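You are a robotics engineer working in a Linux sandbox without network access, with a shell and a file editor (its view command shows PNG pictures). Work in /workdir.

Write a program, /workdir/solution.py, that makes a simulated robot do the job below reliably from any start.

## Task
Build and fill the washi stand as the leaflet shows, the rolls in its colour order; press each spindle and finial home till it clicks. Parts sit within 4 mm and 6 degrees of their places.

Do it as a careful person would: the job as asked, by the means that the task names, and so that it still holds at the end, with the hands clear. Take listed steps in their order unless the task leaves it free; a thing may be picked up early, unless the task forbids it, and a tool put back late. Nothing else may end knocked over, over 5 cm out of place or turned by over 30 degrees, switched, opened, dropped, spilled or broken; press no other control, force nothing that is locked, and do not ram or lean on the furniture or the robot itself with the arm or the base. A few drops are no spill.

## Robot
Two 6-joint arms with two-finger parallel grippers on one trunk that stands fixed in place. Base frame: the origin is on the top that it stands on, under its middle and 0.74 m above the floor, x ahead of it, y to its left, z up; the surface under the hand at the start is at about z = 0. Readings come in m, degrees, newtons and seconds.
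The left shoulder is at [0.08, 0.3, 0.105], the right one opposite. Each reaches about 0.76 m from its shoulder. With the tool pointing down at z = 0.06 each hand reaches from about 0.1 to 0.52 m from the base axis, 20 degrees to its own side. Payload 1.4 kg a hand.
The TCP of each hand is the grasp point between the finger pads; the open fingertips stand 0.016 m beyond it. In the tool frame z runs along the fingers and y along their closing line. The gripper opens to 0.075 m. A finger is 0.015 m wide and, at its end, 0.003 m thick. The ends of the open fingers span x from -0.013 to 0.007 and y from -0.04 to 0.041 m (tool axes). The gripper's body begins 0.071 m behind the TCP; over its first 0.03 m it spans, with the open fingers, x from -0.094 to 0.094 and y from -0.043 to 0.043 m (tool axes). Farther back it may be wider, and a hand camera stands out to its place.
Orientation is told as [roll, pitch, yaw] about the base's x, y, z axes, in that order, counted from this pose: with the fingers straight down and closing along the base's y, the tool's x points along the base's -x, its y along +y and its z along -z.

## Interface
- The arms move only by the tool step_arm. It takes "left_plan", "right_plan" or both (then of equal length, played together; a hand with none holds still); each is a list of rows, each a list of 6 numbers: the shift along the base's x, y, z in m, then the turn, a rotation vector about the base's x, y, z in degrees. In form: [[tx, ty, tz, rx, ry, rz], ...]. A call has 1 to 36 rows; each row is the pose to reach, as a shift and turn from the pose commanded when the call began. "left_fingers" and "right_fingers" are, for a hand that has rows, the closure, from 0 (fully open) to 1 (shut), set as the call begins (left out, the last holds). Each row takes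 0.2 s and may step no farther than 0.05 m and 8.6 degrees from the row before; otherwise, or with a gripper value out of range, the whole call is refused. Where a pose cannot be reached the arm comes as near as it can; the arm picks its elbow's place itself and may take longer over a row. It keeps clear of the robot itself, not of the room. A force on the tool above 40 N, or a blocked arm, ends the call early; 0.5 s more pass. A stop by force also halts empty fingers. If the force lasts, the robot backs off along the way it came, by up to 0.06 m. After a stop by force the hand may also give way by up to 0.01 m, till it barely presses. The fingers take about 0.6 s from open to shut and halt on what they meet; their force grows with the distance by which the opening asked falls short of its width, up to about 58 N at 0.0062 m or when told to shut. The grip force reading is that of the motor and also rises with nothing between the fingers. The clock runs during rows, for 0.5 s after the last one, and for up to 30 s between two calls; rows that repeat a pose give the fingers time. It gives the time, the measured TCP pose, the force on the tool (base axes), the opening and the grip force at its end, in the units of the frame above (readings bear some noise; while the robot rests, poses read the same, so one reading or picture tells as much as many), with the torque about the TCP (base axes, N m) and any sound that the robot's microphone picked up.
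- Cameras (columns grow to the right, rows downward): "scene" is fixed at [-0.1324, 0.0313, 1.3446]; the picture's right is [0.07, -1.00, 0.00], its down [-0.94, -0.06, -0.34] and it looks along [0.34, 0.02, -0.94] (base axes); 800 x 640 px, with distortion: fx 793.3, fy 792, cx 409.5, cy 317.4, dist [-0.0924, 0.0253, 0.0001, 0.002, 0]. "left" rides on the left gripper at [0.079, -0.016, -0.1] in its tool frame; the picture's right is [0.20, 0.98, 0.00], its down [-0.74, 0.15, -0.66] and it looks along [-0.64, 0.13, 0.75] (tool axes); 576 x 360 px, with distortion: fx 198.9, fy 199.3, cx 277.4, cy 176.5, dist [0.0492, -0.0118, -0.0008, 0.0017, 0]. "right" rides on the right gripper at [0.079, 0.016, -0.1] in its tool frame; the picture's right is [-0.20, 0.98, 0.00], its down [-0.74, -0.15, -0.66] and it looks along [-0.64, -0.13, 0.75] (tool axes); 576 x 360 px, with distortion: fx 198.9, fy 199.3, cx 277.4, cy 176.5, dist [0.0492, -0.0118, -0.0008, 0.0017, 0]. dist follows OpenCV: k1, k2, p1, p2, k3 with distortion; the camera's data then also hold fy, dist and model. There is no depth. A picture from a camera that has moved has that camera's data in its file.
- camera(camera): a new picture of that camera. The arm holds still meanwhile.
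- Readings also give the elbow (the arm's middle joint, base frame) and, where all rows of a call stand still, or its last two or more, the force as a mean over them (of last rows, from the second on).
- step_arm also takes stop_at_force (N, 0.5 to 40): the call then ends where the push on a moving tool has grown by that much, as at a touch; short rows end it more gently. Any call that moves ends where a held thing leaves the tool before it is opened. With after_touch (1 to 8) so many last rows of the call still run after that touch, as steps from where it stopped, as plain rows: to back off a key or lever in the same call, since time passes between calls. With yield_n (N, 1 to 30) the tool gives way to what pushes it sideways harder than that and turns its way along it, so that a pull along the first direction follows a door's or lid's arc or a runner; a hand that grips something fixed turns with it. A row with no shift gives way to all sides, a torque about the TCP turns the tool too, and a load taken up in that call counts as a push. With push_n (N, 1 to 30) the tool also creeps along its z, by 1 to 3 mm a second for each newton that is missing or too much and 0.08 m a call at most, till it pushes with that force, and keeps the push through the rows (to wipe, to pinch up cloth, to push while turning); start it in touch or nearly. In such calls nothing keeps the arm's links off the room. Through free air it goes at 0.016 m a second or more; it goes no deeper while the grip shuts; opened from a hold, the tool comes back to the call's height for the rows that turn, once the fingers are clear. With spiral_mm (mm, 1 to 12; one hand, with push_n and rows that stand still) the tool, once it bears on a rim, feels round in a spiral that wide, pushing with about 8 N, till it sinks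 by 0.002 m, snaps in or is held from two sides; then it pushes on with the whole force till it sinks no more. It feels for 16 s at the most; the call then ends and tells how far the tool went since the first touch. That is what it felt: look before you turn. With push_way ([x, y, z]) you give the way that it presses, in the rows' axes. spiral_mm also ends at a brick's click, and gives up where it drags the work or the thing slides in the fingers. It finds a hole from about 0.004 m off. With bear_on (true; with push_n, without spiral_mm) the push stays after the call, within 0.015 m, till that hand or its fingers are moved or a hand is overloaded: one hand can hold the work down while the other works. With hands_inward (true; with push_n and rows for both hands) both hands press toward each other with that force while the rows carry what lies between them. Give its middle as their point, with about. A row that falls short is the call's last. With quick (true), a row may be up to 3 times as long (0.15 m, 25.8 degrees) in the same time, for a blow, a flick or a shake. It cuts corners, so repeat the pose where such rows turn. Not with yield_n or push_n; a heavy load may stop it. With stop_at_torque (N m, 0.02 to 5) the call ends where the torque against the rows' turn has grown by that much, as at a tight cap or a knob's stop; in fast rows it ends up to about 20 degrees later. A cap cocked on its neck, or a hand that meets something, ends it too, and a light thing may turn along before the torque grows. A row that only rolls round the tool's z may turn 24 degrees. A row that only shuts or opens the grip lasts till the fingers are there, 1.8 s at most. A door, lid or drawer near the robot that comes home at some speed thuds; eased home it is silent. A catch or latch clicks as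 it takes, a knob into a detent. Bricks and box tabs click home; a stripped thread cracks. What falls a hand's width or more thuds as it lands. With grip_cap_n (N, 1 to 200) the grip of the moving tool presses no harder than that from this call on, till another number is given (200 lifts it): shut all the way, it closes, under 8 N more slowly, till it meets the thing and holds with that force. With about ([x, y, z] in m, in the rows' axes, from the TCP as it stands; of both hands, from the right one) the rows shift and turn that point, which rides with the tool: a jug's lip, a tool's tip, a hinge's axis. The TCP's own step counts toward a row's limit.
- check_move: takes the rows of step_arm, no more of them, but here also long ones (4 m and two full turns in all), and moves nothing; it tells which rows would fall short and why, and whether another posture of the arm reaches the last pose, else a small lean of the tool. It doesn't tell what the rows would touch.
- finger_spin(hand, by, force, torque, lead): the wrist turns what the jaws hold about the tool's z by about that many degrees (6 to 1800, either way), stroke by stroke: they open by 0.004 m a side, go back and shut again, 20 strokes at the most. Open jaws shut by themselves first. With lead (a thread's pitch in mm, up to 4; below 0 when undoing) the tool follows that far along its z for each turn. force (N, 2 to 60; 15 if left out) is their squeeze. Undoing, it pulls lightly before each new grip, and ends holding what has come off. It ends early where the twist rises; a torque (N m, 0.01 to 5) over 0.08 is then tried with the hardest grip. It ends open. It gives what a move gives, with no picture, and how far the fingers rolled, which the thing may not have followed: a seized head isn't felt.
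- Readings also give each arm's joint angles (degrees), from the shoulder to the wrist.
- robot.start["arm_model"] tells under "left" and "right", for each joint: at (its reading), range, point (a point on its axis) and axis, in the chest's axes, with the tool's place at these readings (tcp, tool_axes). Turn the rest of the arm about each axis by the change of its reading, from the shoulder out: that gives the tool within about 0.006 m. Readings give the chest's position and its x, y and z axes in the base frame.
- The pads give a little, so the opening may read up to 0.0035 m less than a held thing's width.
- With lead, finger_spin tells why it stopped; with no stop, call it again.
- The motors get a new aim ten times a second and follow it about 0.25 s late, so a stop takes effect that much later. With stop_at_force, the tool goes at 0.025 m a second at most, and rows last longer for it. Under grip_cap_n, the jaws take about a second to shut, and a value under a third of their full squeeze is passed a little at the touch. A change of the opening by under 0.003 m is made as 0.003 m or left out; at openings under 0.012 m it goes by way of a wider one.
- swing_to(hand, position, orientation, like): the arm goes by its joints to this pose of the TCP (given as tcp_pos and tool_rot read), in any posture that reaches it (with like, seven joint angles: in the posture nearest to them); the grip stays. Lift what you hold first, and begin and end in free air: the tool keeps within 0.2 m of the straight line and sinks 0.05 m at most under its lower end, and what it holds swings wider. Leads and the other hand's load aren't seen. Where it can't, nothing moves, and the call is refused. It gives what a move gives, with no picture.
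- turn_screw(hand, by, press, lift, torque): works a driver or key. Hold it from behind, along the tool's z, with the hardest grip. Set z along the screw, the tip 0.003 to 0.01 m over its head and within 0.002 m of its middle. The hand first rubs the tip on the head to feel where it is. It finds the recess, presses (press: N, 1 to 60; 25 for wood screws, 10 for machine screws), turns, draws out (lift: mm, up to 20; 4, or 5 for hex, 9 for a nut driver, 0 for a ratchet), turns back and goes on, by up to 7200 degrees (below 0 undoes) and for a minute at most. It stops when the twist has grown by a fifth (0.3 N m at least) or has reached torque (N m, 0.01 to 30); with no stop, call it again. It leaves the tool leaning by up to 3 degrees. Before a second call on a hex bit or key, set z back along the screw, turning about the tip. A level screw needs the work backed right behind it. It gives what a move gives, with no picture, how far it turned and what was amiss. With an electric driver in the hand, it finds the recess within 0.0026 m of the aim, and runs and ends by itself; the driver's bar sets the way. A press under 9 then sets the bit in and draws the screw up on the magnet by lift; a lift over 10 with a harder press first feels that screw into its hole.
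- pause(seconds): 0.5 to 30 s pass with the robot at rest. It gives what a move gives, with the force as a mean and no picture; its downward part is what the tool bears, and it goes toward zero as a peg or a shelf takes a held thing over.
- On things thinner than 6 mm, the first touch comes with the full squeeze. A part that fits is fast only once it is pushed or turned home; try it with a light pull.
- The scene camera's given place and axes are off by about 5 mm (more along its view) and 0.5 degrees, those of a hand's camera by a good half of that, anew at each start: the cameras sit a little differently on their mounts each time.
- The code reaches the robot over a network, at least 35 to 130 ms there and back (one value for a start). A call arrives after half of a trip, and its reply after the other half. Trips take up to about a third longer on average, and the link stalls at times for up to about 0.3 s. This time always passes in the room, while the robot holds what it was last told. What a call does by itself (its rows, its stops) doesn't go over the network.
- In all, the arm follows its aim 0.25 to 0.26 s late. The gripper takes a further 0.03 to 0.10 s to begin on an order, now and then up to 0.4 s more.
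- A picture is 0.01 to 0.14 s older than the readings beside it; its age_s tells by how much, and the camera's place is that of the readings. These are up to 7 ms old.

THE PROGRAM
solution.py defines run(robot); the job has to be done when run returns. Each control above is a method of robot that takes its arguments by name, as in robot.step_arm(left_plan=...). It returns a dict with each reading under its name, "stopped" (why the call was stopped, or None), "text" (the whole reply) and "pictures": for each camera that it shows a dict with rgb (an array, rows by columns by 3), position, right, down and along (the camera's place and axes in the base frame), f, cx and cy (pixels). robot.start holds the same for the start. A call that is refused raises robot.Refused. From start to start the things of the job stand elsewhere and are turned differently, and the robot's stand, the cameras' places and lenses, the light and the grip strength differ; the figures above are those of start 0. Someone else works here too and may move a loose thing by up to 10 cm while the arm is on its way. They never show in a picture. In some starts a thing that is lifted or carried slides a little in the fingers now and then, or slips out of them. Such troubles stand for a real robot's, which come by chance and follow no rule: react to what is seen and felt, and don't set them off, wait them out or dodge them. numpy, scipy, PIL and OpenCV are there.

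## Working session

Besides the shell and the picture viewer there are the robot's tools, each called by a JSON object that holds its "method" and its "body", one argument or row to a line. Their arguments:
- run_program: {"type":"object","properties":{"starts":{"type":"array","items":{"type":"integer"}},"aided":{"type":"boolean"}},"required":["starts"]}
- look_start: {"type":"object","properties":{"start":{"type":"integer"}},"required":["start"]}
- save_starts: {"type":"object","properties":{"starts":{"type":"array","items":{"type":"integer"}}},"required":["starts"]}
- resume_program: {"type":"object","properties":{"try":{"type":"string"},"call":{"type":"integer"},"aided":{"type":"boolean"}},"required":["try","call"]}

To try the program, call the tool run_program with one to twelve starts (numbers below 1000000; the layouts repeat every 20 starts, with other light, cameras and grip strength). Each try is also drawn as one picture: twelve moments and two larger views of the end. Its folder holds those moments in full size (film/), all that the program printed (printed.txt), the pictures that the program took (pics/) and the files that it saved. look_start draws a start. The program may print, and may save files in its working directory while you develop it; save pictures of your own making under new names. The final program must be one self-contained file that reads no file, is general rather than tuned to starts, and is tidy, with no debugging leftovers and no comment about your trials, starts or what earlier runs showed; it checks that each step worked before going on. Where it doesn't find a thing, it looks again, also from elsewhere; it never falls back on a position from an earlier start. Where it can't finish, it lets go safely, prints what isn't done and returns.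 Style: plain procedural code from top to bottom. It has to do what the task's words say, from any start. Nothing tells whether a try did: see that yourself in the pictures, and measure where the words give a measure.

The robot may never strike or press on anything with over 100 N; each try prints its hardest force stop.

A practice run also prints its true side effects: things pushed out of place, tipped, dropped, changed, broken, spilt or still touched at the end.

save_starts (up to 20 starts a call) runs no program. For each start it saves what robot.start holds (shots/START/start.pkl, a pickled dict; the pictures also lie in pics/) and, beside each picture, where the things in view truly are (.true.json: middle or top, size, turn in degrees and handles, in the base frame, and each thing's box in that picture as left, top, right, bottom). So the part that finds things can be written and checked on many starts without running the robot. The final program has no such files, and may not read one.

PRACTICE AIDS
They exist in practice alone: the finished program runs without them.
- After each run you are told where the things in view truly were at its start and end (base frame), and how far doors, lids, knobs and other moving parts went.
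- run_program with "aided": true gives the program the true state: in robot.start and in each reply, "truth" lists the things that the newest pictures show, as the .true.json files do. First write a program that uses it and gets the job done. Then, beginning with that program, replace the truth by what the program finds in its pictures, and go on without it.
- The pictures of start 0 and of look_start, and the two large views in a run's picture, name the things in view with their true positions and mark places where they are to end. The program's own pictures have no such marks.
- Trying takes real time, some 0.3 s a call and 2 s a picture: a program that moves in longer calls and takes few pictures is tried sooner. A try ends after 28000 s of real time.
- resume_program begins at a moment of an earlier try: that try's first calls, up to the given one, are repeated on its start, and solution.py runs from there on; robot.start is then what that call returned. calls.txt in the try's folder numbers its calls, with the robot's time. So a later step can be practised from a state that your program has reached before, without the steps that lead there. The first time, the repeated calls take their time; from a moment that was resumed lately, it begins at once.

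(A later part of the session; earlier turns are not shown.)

View /workdir/v/a.png

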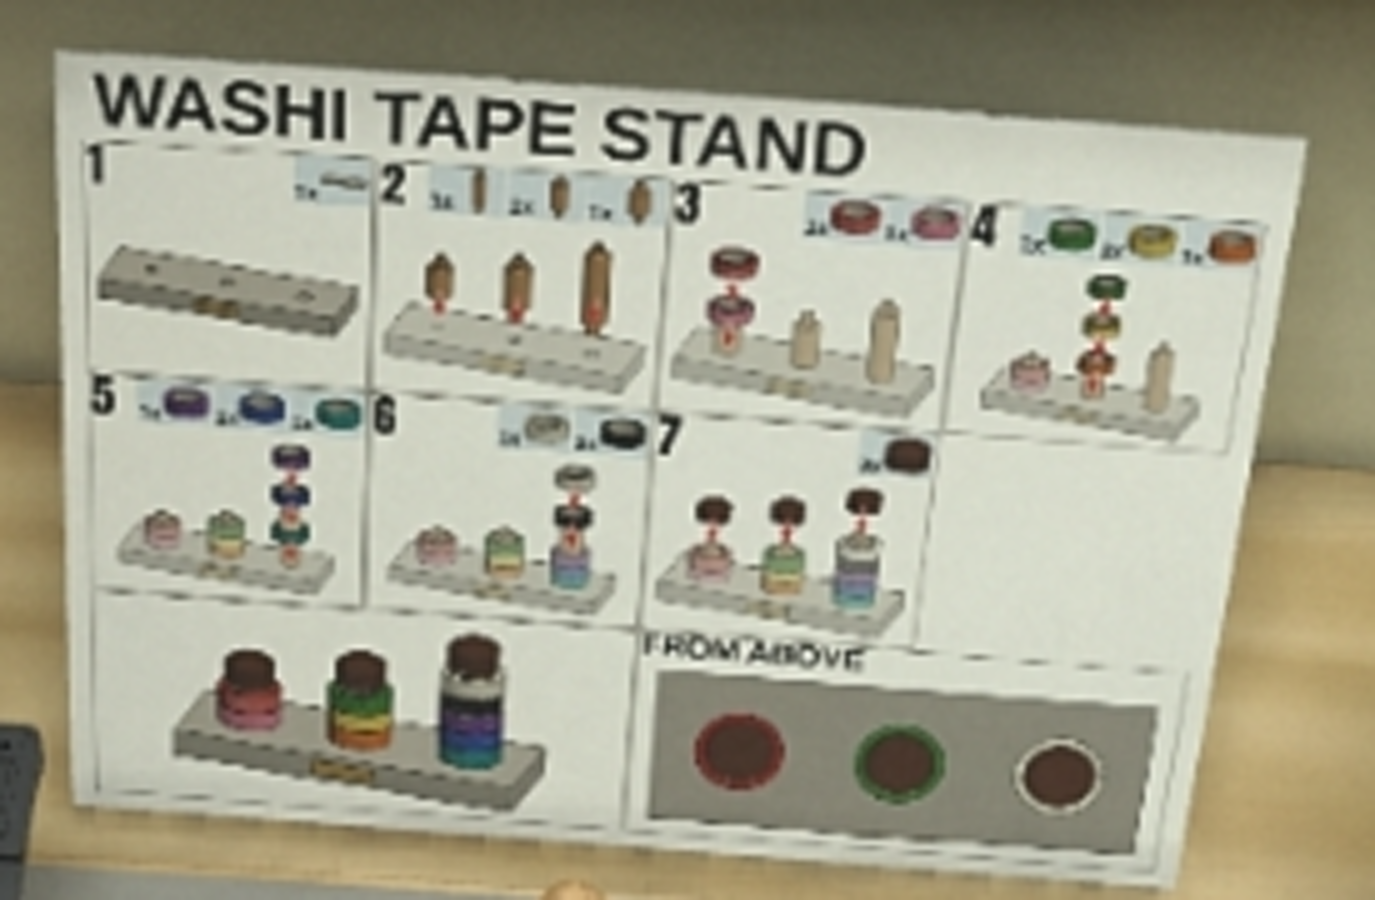

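View /workdir/v/s0.png

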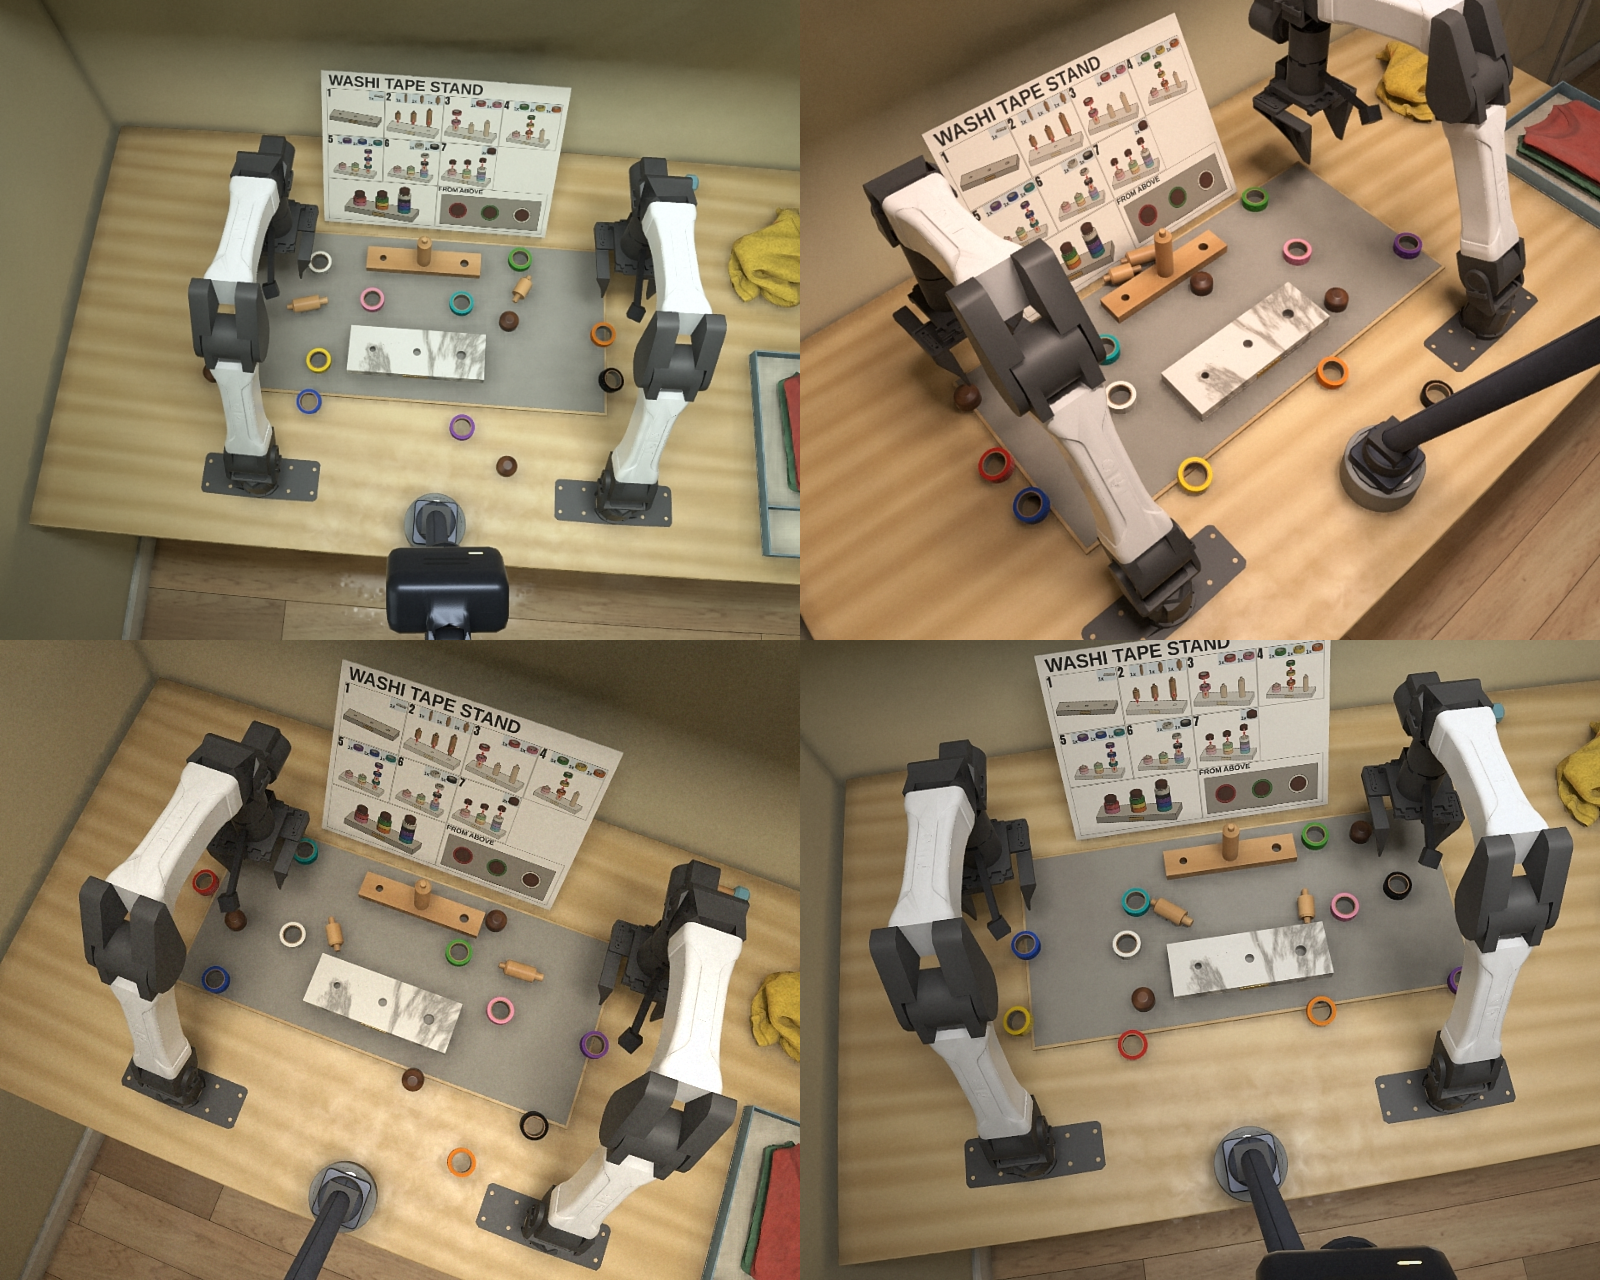

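View /workdir/v/s1.png

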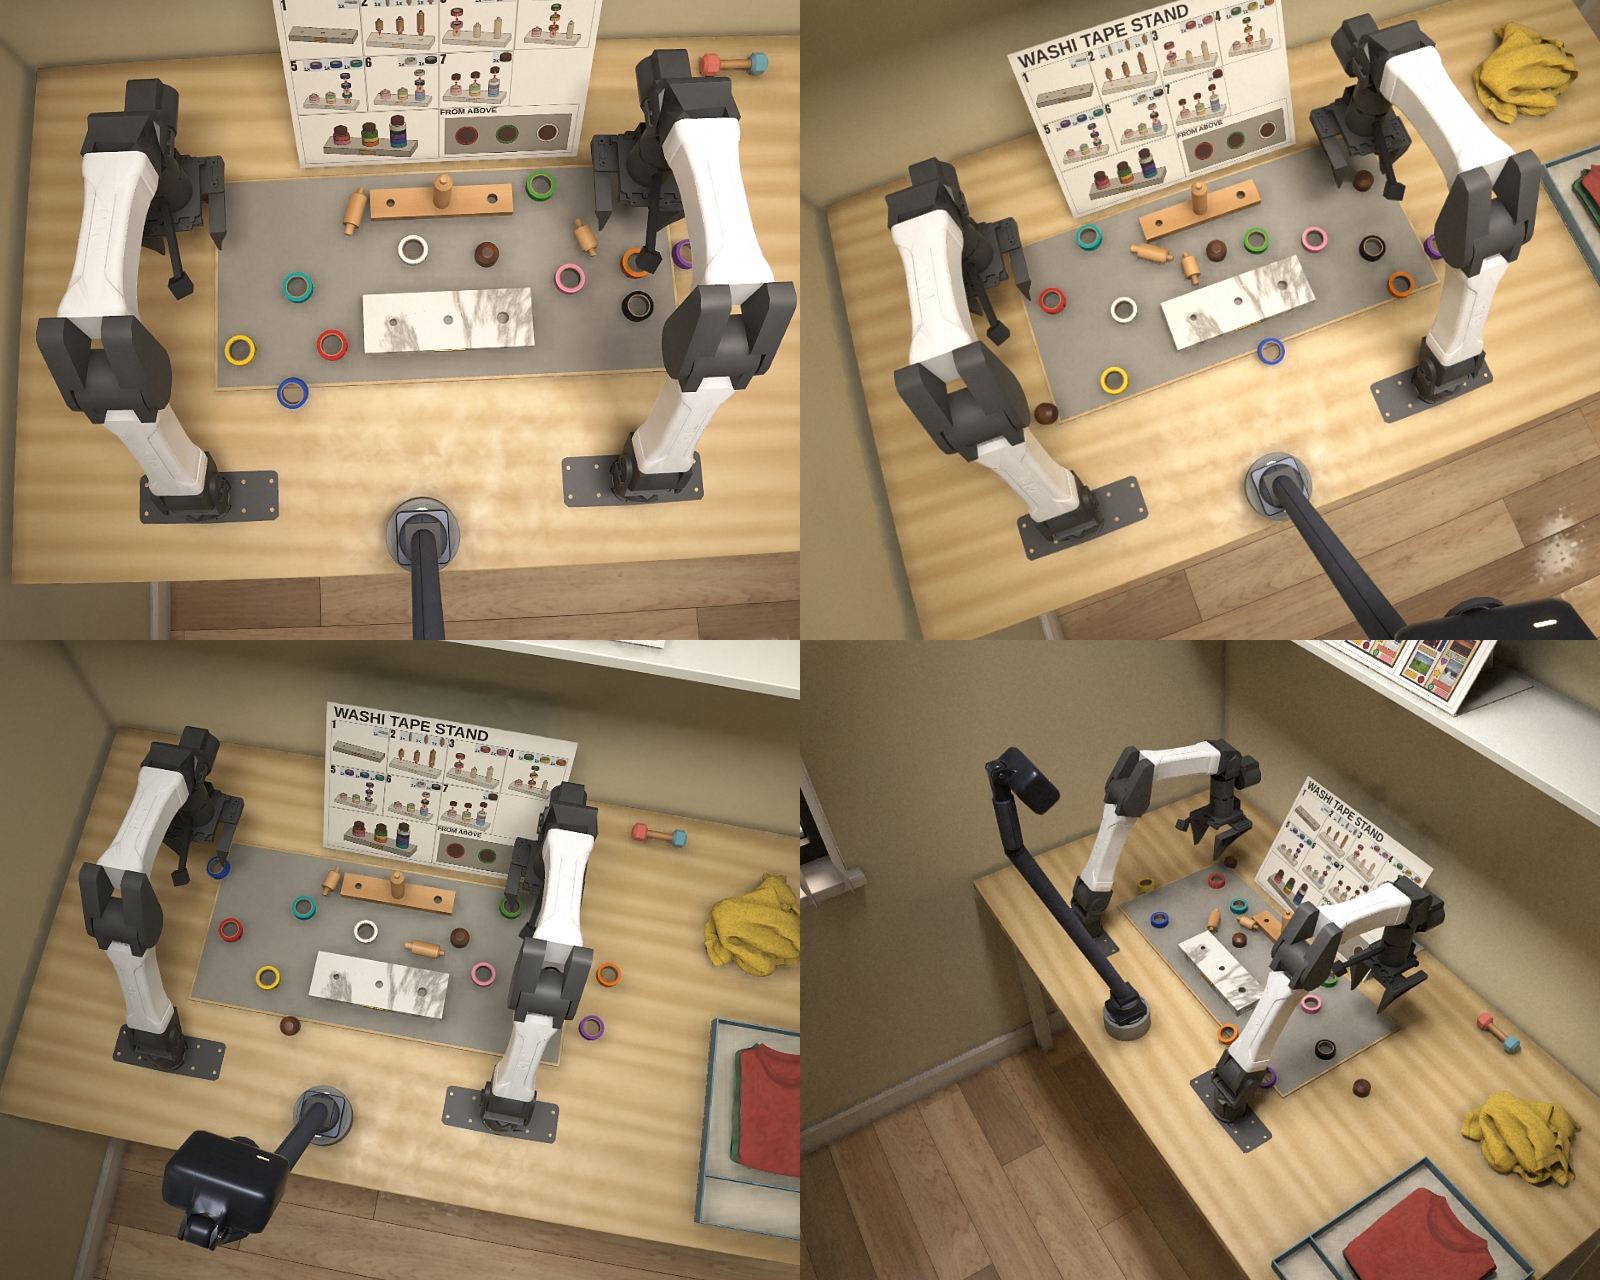

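View /workdir/v/s2.png

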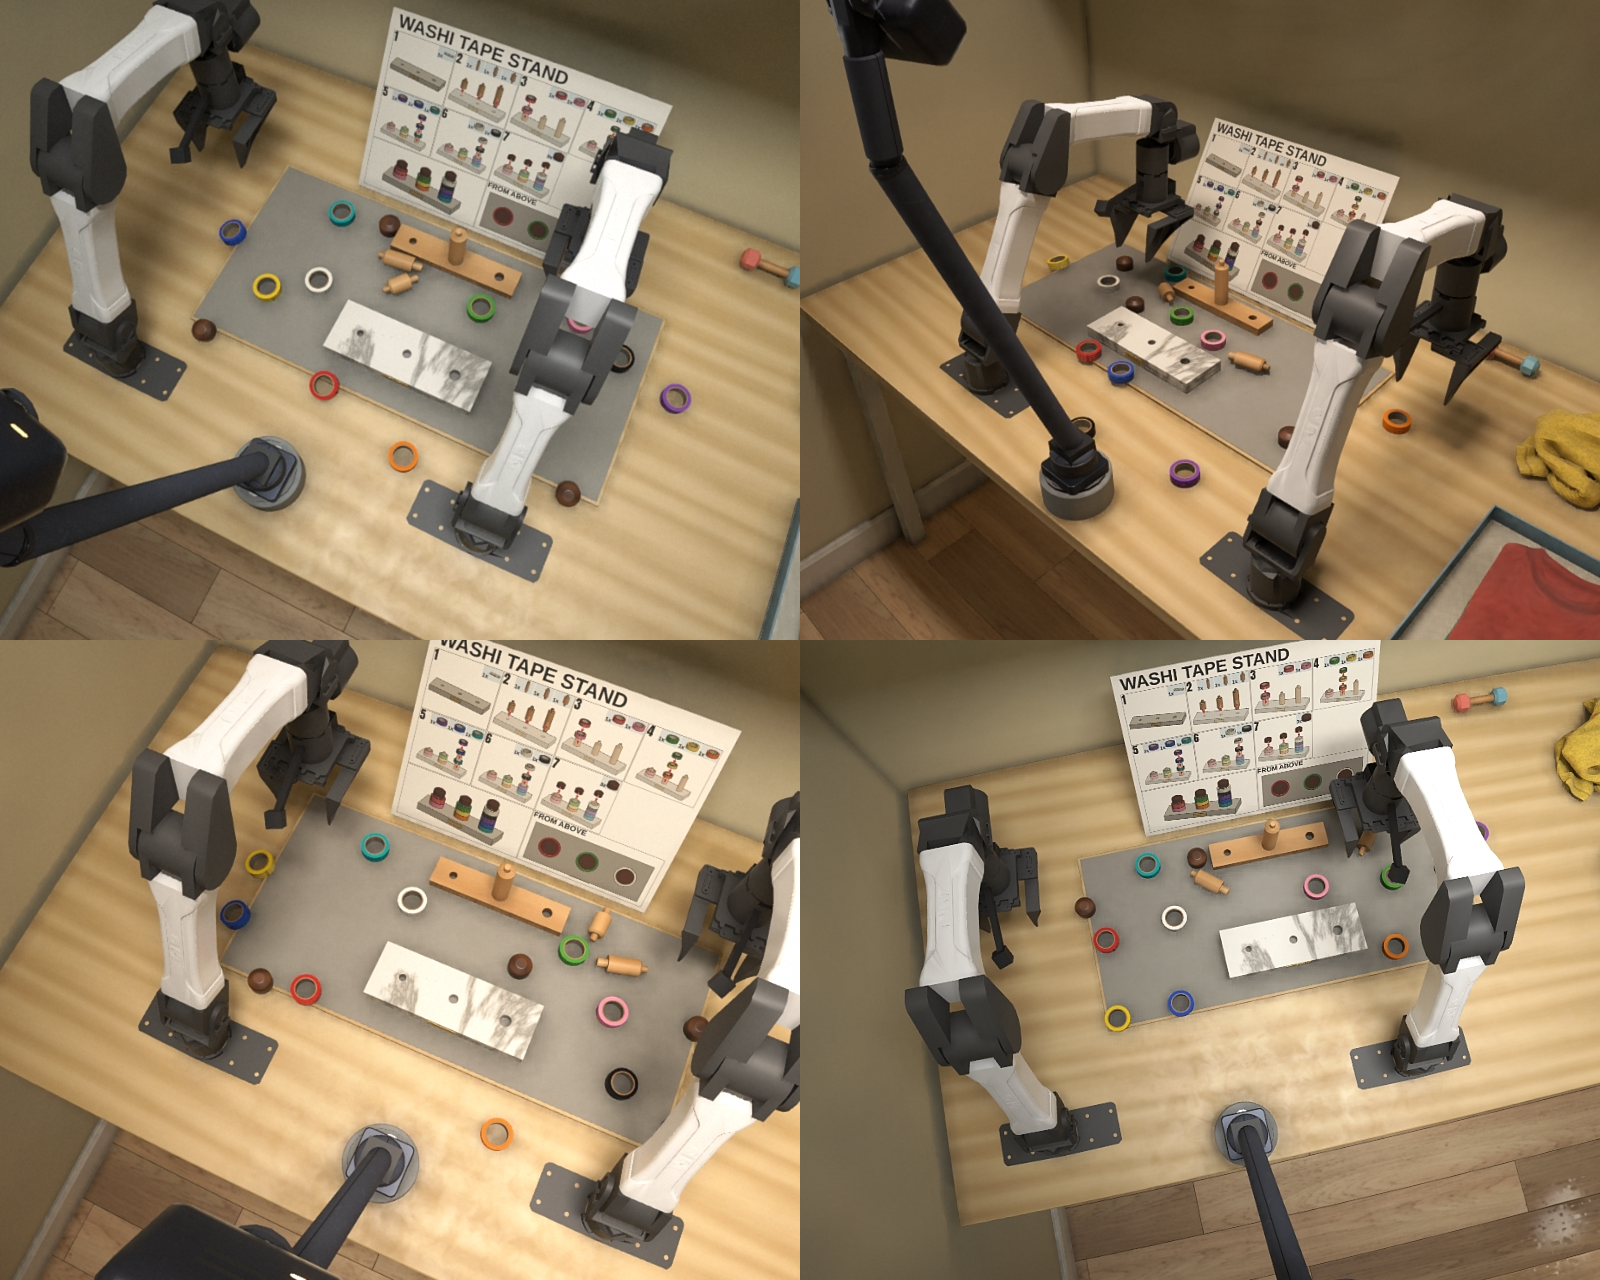

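View /workdir/v/s3.png

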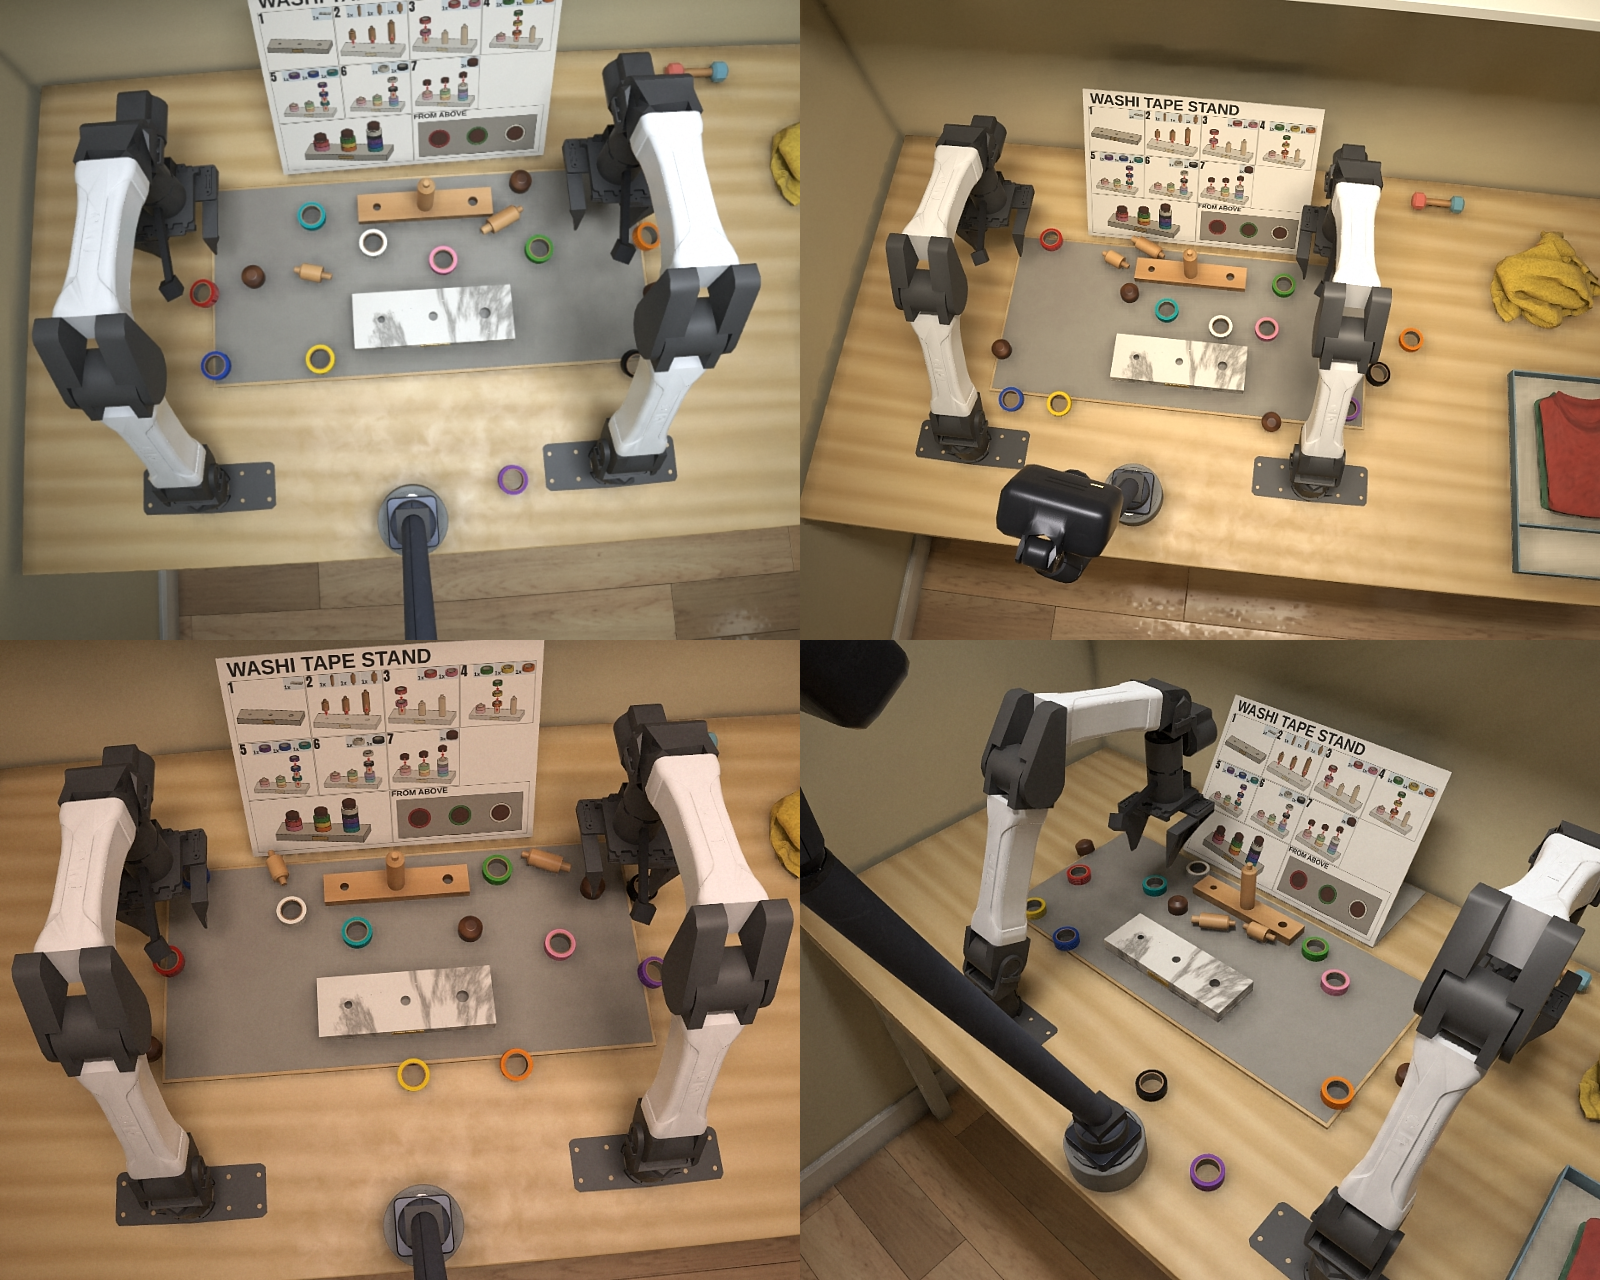

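View /workdir/v/s4.png

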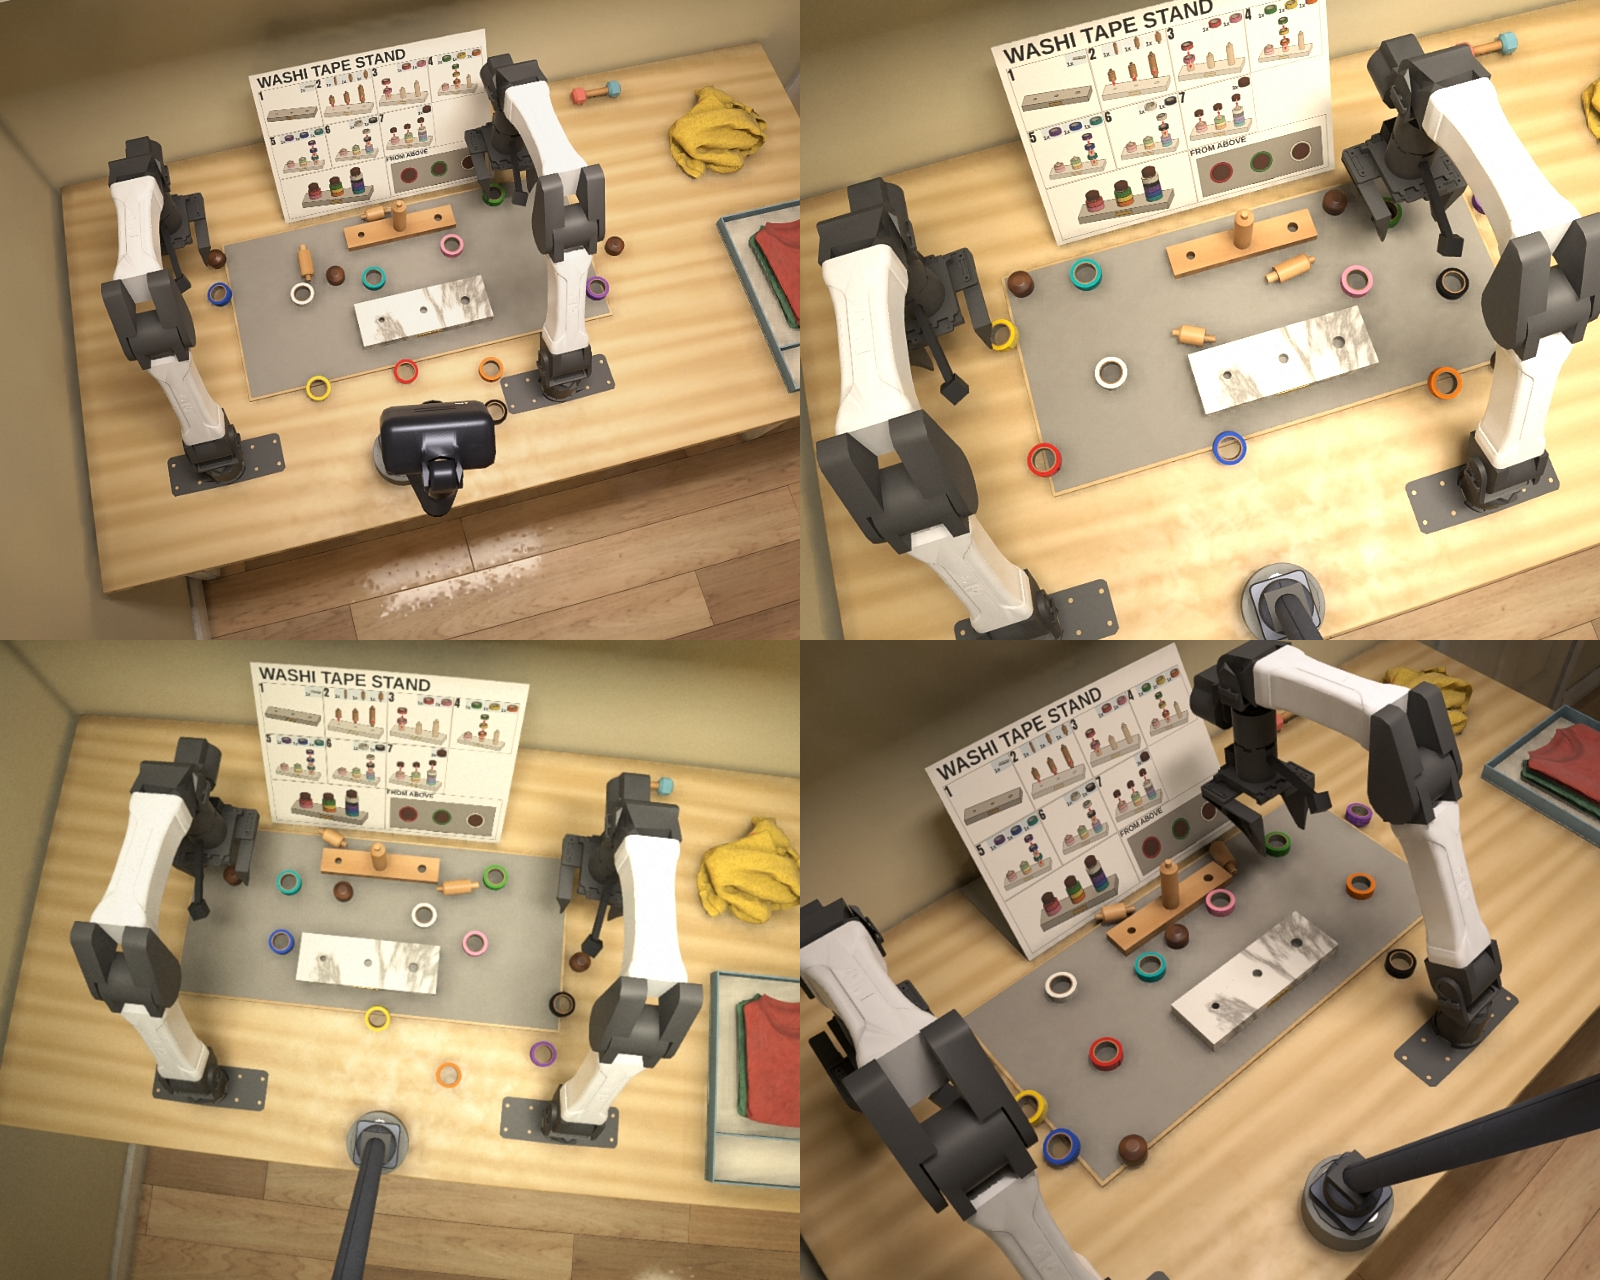

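```bash
cd /workdir; python -c "
import json,pickle,numpy as np
for s in range(20):
    d={}
    for c in ['scene','left','right']:
        t=json.load(open(f'shots/{s}/pics/000_{c}.true.json'))
        for th in t['things']:
            d[(th['name'],tuple(th['centre']))]=th
    st=pickle.load(open(f'shots/{s}/start.pkl','rb'))
    sc=st['pictures']['scene']
    print(s,len(d),'cam',sc['position'],sc['f'],'L',st['left_tcp_pos'],'R',st['right_tcp_pos'],st['chest position'],st['pictures']['left']['f'],st['pictures']['right']['f'])
    print('   ',' '.join(f\"{k[0].split()[0]}({k[1][0]:.2f},{k[1][1]:.2f},{k[1][2]*1000:.0f}\"+(f\",t{v['tilt']}\" if v['tilt'] not in (0,90) else '')+(f\",y{v['yaw']:.0f}\" if v['tilt']==90 else '')+')' for k,v in d.items()))
"
```

```text
0 16 cam [-0.1324  0.0313  1.3446] 793.3 L [0.3972, 0.2974, 0.1134] R [0.3981, -0.2977, 0.1204] [0.0001, 0.0001, 0.1049] 198.9 198.9
    pink(0.39,0.14,15) red(0.47,0.40,13,t16) orange(0.36,-0.28,15) yellow(0.27,0.22,15) green(0.49,-0.13,15) teal(0.40,-0.02,15) blue(0.20,0.23,12,t12) purple(0.17,-0.04,8) black(0.27,-0.29,13,t17) white(0.46,0.24,15) short(0.43,-0.13,20,y-89) walnut(0.24,0.41,12) medium(0.38,0.25,20,y-164) walnut(0.11,-0.12,12) tall(0.47,0.05,60) walnut(0.37,-0.11,19)
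1 16 cam [-0.167   0.4219  0.875 ] 747.6 L [0.3981, 0.2967, 0.1132] R [0.3976, -0.2973, 0.1205] [-0.0002, 0.0002, 0.105] 198.9 198.9
    pink(0.33,-0.18,15) red(0.33,0.36,11,t10) orange(0.14,-0.06,11,t10) yellow(0.15,0.18,12,t14) green(0.45,-0.21,15) teal(0.38,0.15,15) blue(0.25,0.35,12,t11) purple(0.22,-0.32,15) black(0.02,-0.14,8) white(0.30,0.18,15) short(0.47,0.05,20,y-19) walnut(0.44,0.34,19) medium(0.47,0.00,20,y161) walnut(0.22,-0.16,19) tall(0.42,0.00,60) walnut(0.38,-0.03,19)
2 16 cam [ 0.1231 -0.0473  1.0243] 645.8 L [0.3973, 0.2964, 0.1109] R [0.3978, -0.2974, 0.119] [-0.0001, 0.0001, 0.105] 198.9 198.9
    pink(0.35,-0.13,15) red(0.39,0.41,11,t10) orange(0.11,-0.15,8) yellow(0.54,0.35,13,t16) green(0.42,-0.04,15) teal(0.50,0.27,15) blue(0.24,0.32,15) purple(0.35,-0.29,15) black(0.20,-0.24,12,t12) white(0.35,0.23,15) short(0.38,0.17,20,y179) walnut(0.34,0.33,19) medium(0.42,-0.14,20,y-168) walnut(0.20,-0.04,16,t15) tall(0.47,0.05,60) walnut(0.49,-0.08,19)
3 16 cam [-0.053   0.0576  1.0349] 718.4 L [0.397, 0.2971, 0.1131] R [0.3978, -0.2968, 0.1198] [0.0001, 0.0001, 0.1051] 198.9 198.9
    pink(0.36,-0.21,15) red(0.20,0.14,12,t11) orange(0.20,-0.14,13,t15) yellow(0.26,0.30,12,t11) green(0.49,-0.19,15) teal(0.42,0.11,15) blue(0.37,0.28,15) purple(0.21,-0.36,15) black(0.38,-0.30,15) white(0.35,0.13,15) short(0.37,-0.15,20,y177) walnut(0.26,0.12,19) medium(0.39,0.06,20,y-168) walnut(0.27,-0.47,12) tall(0.47,-0.05,60) walnut(0.49,-0.27,19)
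4 16 cam [0.1042 0.0067 1.0811] 754.5 L [0.3972, 0.2968, 0.1136] R [0.3982, -0.2969, 0.1203] [0.0, 0.0001, 0.1051] 198.9 198.9
    pink(0.35,-0.23,15) red(0.27,0.12,15) orange(0.37,-0.33,15) yellow(0.27,0.25,15) green(0.49,-0.20,15) teal(0.35,0.17,15) blue(0.20,0.17,13,t15) purple(0.38,-0.41,11,t10) black(0.30,-0.33,15) white(0.40,-0.01,15) short(0.41,-0.26,20,y125) walnut(0.51,0.30,16,t16) medium(0.47,0.08,20,y-129) tall(0.47,-0.05,60) walnut(0.39,-0.11,19) tape(0.37,-0.05,12)
5 16 cam [0.0276 0.0943 1.007 ] 624.3 L [0.397, 0.2966, 0.1142] R [0.3972, -0.297, 0.1214] [-0.0002, -0.0002, 0.1051] 198.9 198.9
    pink(0.35,-0.21,15) red(0.41,0.24,15) orange(0.23,-0.32,15) yellow(0.24,0.18,15) green(0.39,-0.12,15) teal(0.50,0.15,15) blue(0.20,-0.07,13,t14) purple(0.27,-0.41,11,t10) black(0.31,-0.30,15) white(0.35,0.13,15) short(0.38,0.00,20,y0) walnut(0.23,0.30,15,t14) medium(0.43,0.05,20,y152) walnut(0.43,-0.34,19) tall(0.47,-0.05,60) walnut(0.40,-0.05,19)
6 16 cam [-0.0919 -0.1667  1.4016] 793.3 L [0.397, 0.2977, 0.1133] R [0.3981, -0.297, 0.1201] [-0.0001, -0.0, 0.105] 198.9 198.9
    pink(0.30,-0.23,15) red(0.30,0.24,15) orange(0.34,-0.46,8) yellow(0.22,0.15,15) green(0.44,-0.26,15) teal(0.37,0.12,15) blue(0.42,0.30,13,t16) purple(0.24,-0.44,8) black(0.31,-0.35,15) white(0.34,-0.01,15) short(0.42,0.08,20,y-91) walnut(0.14,0.09,15,t13) medium(0.33,-0.12,20,y175) tall(0.42,-0.05,60) walnut(0.36,-0.18,19) washi(0.59,-0.10,133)
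7 16 cam [-0.4501 -0.9957  1.3294] 793.3 L [0.3971, 0.2966, 0.1132] R [0.3981, -0.297, 0.1201] [-0.0, -0.0001, 0.1051] 198.9 198.9
    pink(0.35,-0.19,15) red(0.41,0.27,15) orange(0.16,-0.15,14,t18) yellow(0.26,0.36,11,t10) green(0.43,-0.15,15) teal(0.40,0.16,15) blue(0.22,0.23,15) purple(0.16,-0.29,14,t18) black(0.30,-0.30,15) white(0.34,-0.10,15) short(0.38,0.10,20,y-153) walnut(0.48,0.31,17,t22) medium(0.32,0.15,20,y138) walnut(0.30,-0.41,12) tall(0.42,0.00,60) walnut(0.34,0.06,19)
8 16 cam [-0.0791 -0.2612  1.0263] 714.7 L [0.3961, 0.2968, 0.1125] R [0.3973, -0.2972, 0.1194] [0.0001, -0.0, 0.1052] 198.9 198.9
    pink(0.42,-0.32,15) red(0.15,-0.01,13,t15) orange(0.11,-0.16,8) yellow(0.26,0.15,15) green(0.37,-0.17,15) teal(0.43,0.10,15) blue(0.32,0.25,12,t12) purple(0.36,-0.49,8) black(0.38,-0.39,15) white(0.30,0.08,15) short(0.35,-0.04,20,y-135) walnut(0.15,0.20,16,t16) medium(0.39,-0.02,20,y-175) walnut(0.15,-0.39,18,t24) tall(0.42,-0.10,60) walnut(0.44,0.02,19)
9 16 cam [-0.4624 -0.6522  0.8397] 793.3 L [0.3982, 0.297, 0.116] R [0.3961, -0.2968, 0.1224] [0.0001, 0.0001, 0.1051] 198.9 198.9
    pink(0.38,0.09,15) red(0.22,0.23,15) orange(0.42,-0.26,8) yellow(0.38,0.50,12,t13) green(0.40,0.18,15) teal(0.50,0.29,15) blue(0.21,0.14,15) purple(0.12,-0.09,8) black(0.08,0.09,8) white(0.39,0.36,15) short(0.43,0.25,20,y106) walnut(0.46,0.39,19) medium(0.37,0.00,20,y173) walnut(0.28,-0.16,19) tall(0.47,0.15,60) walnut(0.37,0.27,19)
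10 16 cam [-0.046  -0.0542  1.0008] 723.3 L [0.3963, 0.2971, 0.1128] R [0.3977, -0.2969, 0.1202] [0.0, 0.0001, 0.105] 198.9 198.9
    pink(0.32,-0.21,15) red(0.18,0.20,15) orange(0.10,-0.13,8) yellow(0.33,0.35,12,t12) green(0.39,-0.13,15) teal(0.42,0.20,15) blue(0.24,0.35,13,t15) black(0.23,-0.26,15) white(0.36,0.12,15) short(0.44,-0.15,20,y178) walnut(0.16,0.26,19) medium(0.39,-0.20,20,y-179) walnut(0.35,-0.33,19) tall(0.42,0.00,60) walnut(0.33,-0.07,19) tape(0.32,0.00,12)
11 16 cam [0.0592 0.0308 1.0981] 653.0 L [0.3972, 0.2974, 0.1141] R [0.397, -0.2974, 0.1217] [0.0001, 0.0001, 0.1052] 198.9 198.9
    pink(0.38,-0.21,15) red(0.36,0.16,15) orange(0.25,-0.32,15) yellow(0.23,0.17,15) green(0.37,-0.35,15) teal(0.48,0.07,15) blue(0.23,0.06,15) purple(0.42,-0.53,8) black(0.26,-0.49,15) white(0.38,0.04,15) short(0.45,-0.32,20,y-72) walnut(0.43,0.19,19) medium(0.43,-0.03,20,y-176) walnut(0.37,-0.45,19) tall(0.47,-0.15,60) walnut(0.48,-0.02,19)
12 16 cam [0.0992 0.002  1.0529] 693.7 L [0.3969, 0.2971, 0.1126] R [0.3979, -0.2967, 0.1194] [-0.0001, 0.0, 0.1049] 198.9 198.9
    pink(0.38,-0.07,15) red(0.36,0.30,12,t14) orange(0.40,-0.40,13,t16) yellow(0.24,0.12,15) green(0.39,-0.22,15) teal(0.47,0.13,15) blue(0.24,0.28,15) purple(0.05,-0.15,8) black(0.20,-0.35,13,t16) white(0.42,0.03,15) short(0.38,0.13,20,y154) walnut(0.38,0.22,19) medium(0.44,-0.17,20,y-164) walnut(0.31,-0.40,16,t19) tall(0.47,-0.05,60) walnut(0.51,-0.20,19)
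13 16 cam [-0.2054 -0.1455  1.3819] 793.3 L [0.398, 0.297, 0.1056] R [0.3982, -0.2969, 0.1202] [-0.0, -0.0001, 0.1049] 198.9 198.9
    pink(0.33,-0.20,15) red(0.47,0.23,15) orange(0.34,-0.47,8) yellow(0.15,0.15,12,t13) green(0.42,-0.23,15) teal(0.35,-0.01,15) blue(0.15,0.24,12,t12) purple(0.19,-0.36,15) black(0.27,-0.41,11,t10) white(0.32,-0.12,15) short(0.44,0.10,20,y155) walnut(0.24,0.28,19) medium(0.47,0.04,20,y-25) walnut(0.15,-0.22,17,t21) tall(0.42,-0.05,60) walnut(0.38,0.06,19)
14 16 cam [-0.0172  0.0174  1.0735] 793.3 L [0.3979, 0.2968, 0.1133] R [0.3981, -0.2966, 0.1202] [-0.0, -0.0002, 0.105] 198.9 198.9
    pink(0.36,-0.22,15) red(0.38,0.33,15) orange(0.20,-0.14,12,t13) yellow(0.20,-0.00,12,t12) green(0.49,-0.15,15) teal(0.41,0.06,15) blue(0.52,0.30,15) purple(0.31,-0.35,12,t13) black(0.44,-0.36,11,t10) white(0.45,0.15,15) short(0.52,0.17,20,y-173) walnut(0.26,0.36,12) medium(0.49,-0.22,20,y-164) walnut(0.45,-0.28,19) tall(0.47,0.00,60) walnut(0.40,-0.10,19)
15 16 cam [-0.2415 -0.3609  0.7707] 667.5 L [0.3958, 0.2964, 0.1134] R [0.3976, -0.2971, 0.1207] [-0.0, -0.0001, 0.1051] 198.9 198.9
    pink(0.43,-0.06,15) red(0.35,0.44,15) orange(0.26,-0.17,15) yellow(0.24,0.43,15) green(0.47,0.01,15) teal(0.42,0.31,15) blue(0.22,0.33,15) purple(0.06,-0.11,8) black(0.11,0.03,8) white(0.50,0.28,15) short(0.44,0.10,20,y178) walnut(0.42,0.50,16,t16) medium(0.41,0.17,20,y-159) walnut(0.35,-0.23,12) tall(0.47,0.15,60) walnut(0.40,0.25,19)
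16 16 cam [-0.2666  0.0474  1.3618] 793.3 L [0.3967, 0.2971, 0.1156] R [0.3981, -0.297, 0.1203] [-0.0, 0.0001, 0.105] 198.9 198.9
    pink(0.36,-0.19,15) red(0.14,-0.04,12,t11) orange(0.11,-0.19,8) yellow(0.15,0.12,13,t15) green(0.45,-0.29,15) teal(0.33,-0.03,15) blue(0.37,0.26,11,t11) purple(0.21,-0.42,15) black(0.04,-0.17,8) white(0.33,0.11,15) short(0.46,-0.06,20,y180) walnut(0.45,0.25,15,t15) medium(0.39,0.09,20,y171) walnut(0.29,-0.49,12) tall(0.42,-0.10,60) walnut(0.36,0.04,19)
17 16 cam [0.0511 0.0798 1.0469] 793.3 L [0.3976, 0.2968, 0.1131] R [0.3981, -0.2973, 0.1203] [0.0001, -0.0, 0.1051] 198.9 198.9
    pink(0.37,-0.23,15) red(0.26,0.24,15) orange(0.20,-0.30,13,t15) yellow(0.44,0.25,12,t12) green(0.46,-0.31,15) teal(0.49,0.12,15) blue(0.20,0.00,13,t16) purple(0.44,-0.47,8) black(0.33,-0.36,15) white(0.34,0.12,15) short(0.36,0.00,20,y148) walnut(0.51,0.21,19) medium(0.42,-0.15,20,y-172) walnut(0.20,-0.39,17,t23) tall(0.47,-0.10,60) walnut(0.50,-0.25,19)
18 16 cam [ 0.111  -0.0487  1.0737] 624.0 L [0.3968, 0.2971, 0.1138] R [0.3973, -0.297, 0.121] [0.0002, -0.0, 0.1049] 198.9 198.9
    pink(0.35,-0.13,15) red(0.54,0.33,13,t15) orange(0.12,-0.11,8) yellow(0.20,0.02,13,t16) green(0.47,-0.16,15) teal(0.43,0.21,15) blue(0.32,0.21,15) purple(0.17,-0.26,8) black(0.26,-0.29,15) white(0.39,-0.04,15) short(0.52,0.14,20,y-168) walnut(0.43,0.31,19) medium(0.45,-0.09,20,y-167) walnut(0.34,-0.32,12) tall(0.47,0.05,60) walnut(0.42,0.11,19)
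19 16 cam [-0.1142  0.3147  0.8859] 785.3 L [0.3992, 0.2979, 0.1102] R [0.3983, -0.2972, 0.1228] [-0.0001, 0.0001, 0.105] 198.9 198.9
    pink(0.43,-0.21,15) red(0.34,0.08,15) orange(0.31,-0.39,15) yellow(0.35,0.20,13,t17) green(0.46,-0.36,15) teal(0.41,-0.06,15) blue(0.28,0.20,13,t16) purple(0.42,-0.51,11,t10) black(0.18,-0.32,8) white(0.47,0.06,15) short(0.52,-0.08,20,y140) walnut(0.22,0.14,19) medium(0.49,-0.27,20,y-131) tall(0.47,-0.15,60) walnut(0.43,-0.12,19) tape(0.37,-0.15,12)
```

{"method": "look_start", "body": {
  "start": 17
}}

```text
t: 0.0
left_tcp_pos: [0.3976, 0.2968, 0.1131]
left_tool_rot: [-0.3, 1.2, -0.1]
left_wrist_force: [0.6, 0.1, -0.7]
left_ft_torque: [0.01, -0.01, -0.01]
left_width: 0.0749
left_grasp_force: 0.1
left_joint angles: [0.4, 25.8, 0.0, 75.8, 79.7, 89.7, 0.3]
left_elbow: [0.1951, 0.2991, 0.343]
right_tcp_pos: [0.3981, -0.2973, 0.1203]
right_tool_rot: [0.1, 1.6, -0.5]
right_wrist_force: [-1.1, -0.5, 0.4]
right_ft_torque: [0.0, 0.0, 0.03]
right_width: 0.0749
right_grasp_force: 0.0
right_joint angles: [0.3, 26.4, 0.0, 73.4, 81.9, 89.9, 0.8]
right_elbow: [0.197, -0.2991, 0.3421]
chest position: [0.0001, -0.0, 0.1051]
chest axes: [[1.0, 0.0, 0.0], [0.0, 1.0, 0.0], [0.0, 0.0, 1.0]]
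pictures: runs/002_start17/pics/000_scene.png, runs/002_start17/pics/000_right.png, runs/002_start17/pics/000_left.png
```

```bash
cd /workdir; python -c "
import json,pickle,numpy as np
for s in range(20):
    for c in ['scene','left','right']:
        t=json.load(open(f'shots/{s}/pics/000_{c}.true.json'))
        for th in t['things']:
            if not any(w in th['name'] for w in ['roll','spindle','finial']): print(s,c,th)
import cv2
im=cv2.imread('shots/17/pics/000_scene.png')
cv2.imwrite('v/a.png',cv2.resize(im[150:480,330:690],None,fx=4,fy=4,interpolation=cv2.INTER_CUBIC))
"
```

```text
4 scene {'name': 'tape project board', 'centre': [0.37, -0.05, 0.012], 'size': [0.68, 0.32, 0.023], 'yaw': -90.0, 'tilt': 0, 'foot_top_z': [0.0, 0.023], 'box': [214, 165, 678, 391]}
4 left {'name': 'tape project board', 'centre': [0.37, -0.05, 0.012], 'size': [0.68, 0.32, 0.023], 'yaw': -90.0, 'tilt': 0, 'foot_top_z': [0.0, 0.023], 'box': [-24, -11, 290, 190]}
4 right {'name': 'tape project board', 'centre': [0.37, -0.05, 0.012], 'size': [0.68, 0.32, 0.023], 'yaw': -90.0, 'tilt': 0, 'foot_top_z': [0.0, 0.023], 'box': [126, -13, 583, 203]}
6 scene {'name': 'washi stand leaflet', 'centre': [0.592, -0.101, 0.133], 'size': [0.42, 0.193, 0.265], 'yaw': -91.0, 'tilt': 0, 'foot_top_z': [0.0, 0.265], 'box': [323, 61, 579, 242]}
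6 left {'name': 'washi stand leaflet', 'centre': [0.592, -0.101, 0.133], 'size': [0.42, 0.193, 0.265], 'yaw': -91.0, 'tilt': 0, 'foot_top_z': [0.0, 0.265], 'box': [-24, 142, 136, 363]}
6 right {'name': 'washi stand leaflet', 'centre': [0.592, -0.101, 0.133], 'size': [0.42, 0.193, 0.265], 'yaw': -91.0, 'tilt': 0, 'foot_top_z': [0.0, 0.265], 'box': [281, 109, 583, 364]}
10 scene {'name': 'tape project board', 'centre': [0.32, 0.0, 0.012], 'size': [0.68, 0.32, 0.023], 'yaw': -90.0, 'tilt': 0, 'foot_top_z': [0.0, 0.023], 'box': [219, 153, 721, 507]}
10 left {'name': 'tape project board', 'centre': [0.32, 0.0, 0.012], 'size': [0.68, 0.32, 0.023], 'yaw': -90.0, 'tilt': 0, 'foot_top_z': [0.0, 0.023], 'box': [-24, -11, 359, 169]}
10 right {'name': 'tape project board', 'centre': [0.32, 0.0, 0.012], 'size': [0.68, 0.32, 0.023], 'yaw': -90.0, 'tilt': 0, 'foot_top_z': [0.0, 0.023], 'box': [206, -13, 583, 174]}
19 scene {'name': 'tape project board', 'centre': [0.37, -0.15, 0.012], 'size': [0.68, 0.32, 0.023], 'yaw': -90.0, 'tilt': 0, 'foot_top_z': [0.0, 0.023], 'box': [162, 162, 622, 547]}
19 left {'name': 'tape project board', 'centre': [0.37, -0.15, 0.012], 'size': [0.68, 0.32, 0.023], 'yaw': -90.0, 'tilt': 0, 'foot_top_z': [0.0, 0.023], 'box': [-24, -11, 181, 179]}
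19 right {'name': 'tape project board', 'centre': [0.37, -0.15, 0.012], 'size': [0.68, 0.32, 0.023], 'yaw': -90.0, 'tilt': 0, 'foot_top_z': [0.0, 0.023], 'box': [21, -13, 583, 214]}
```

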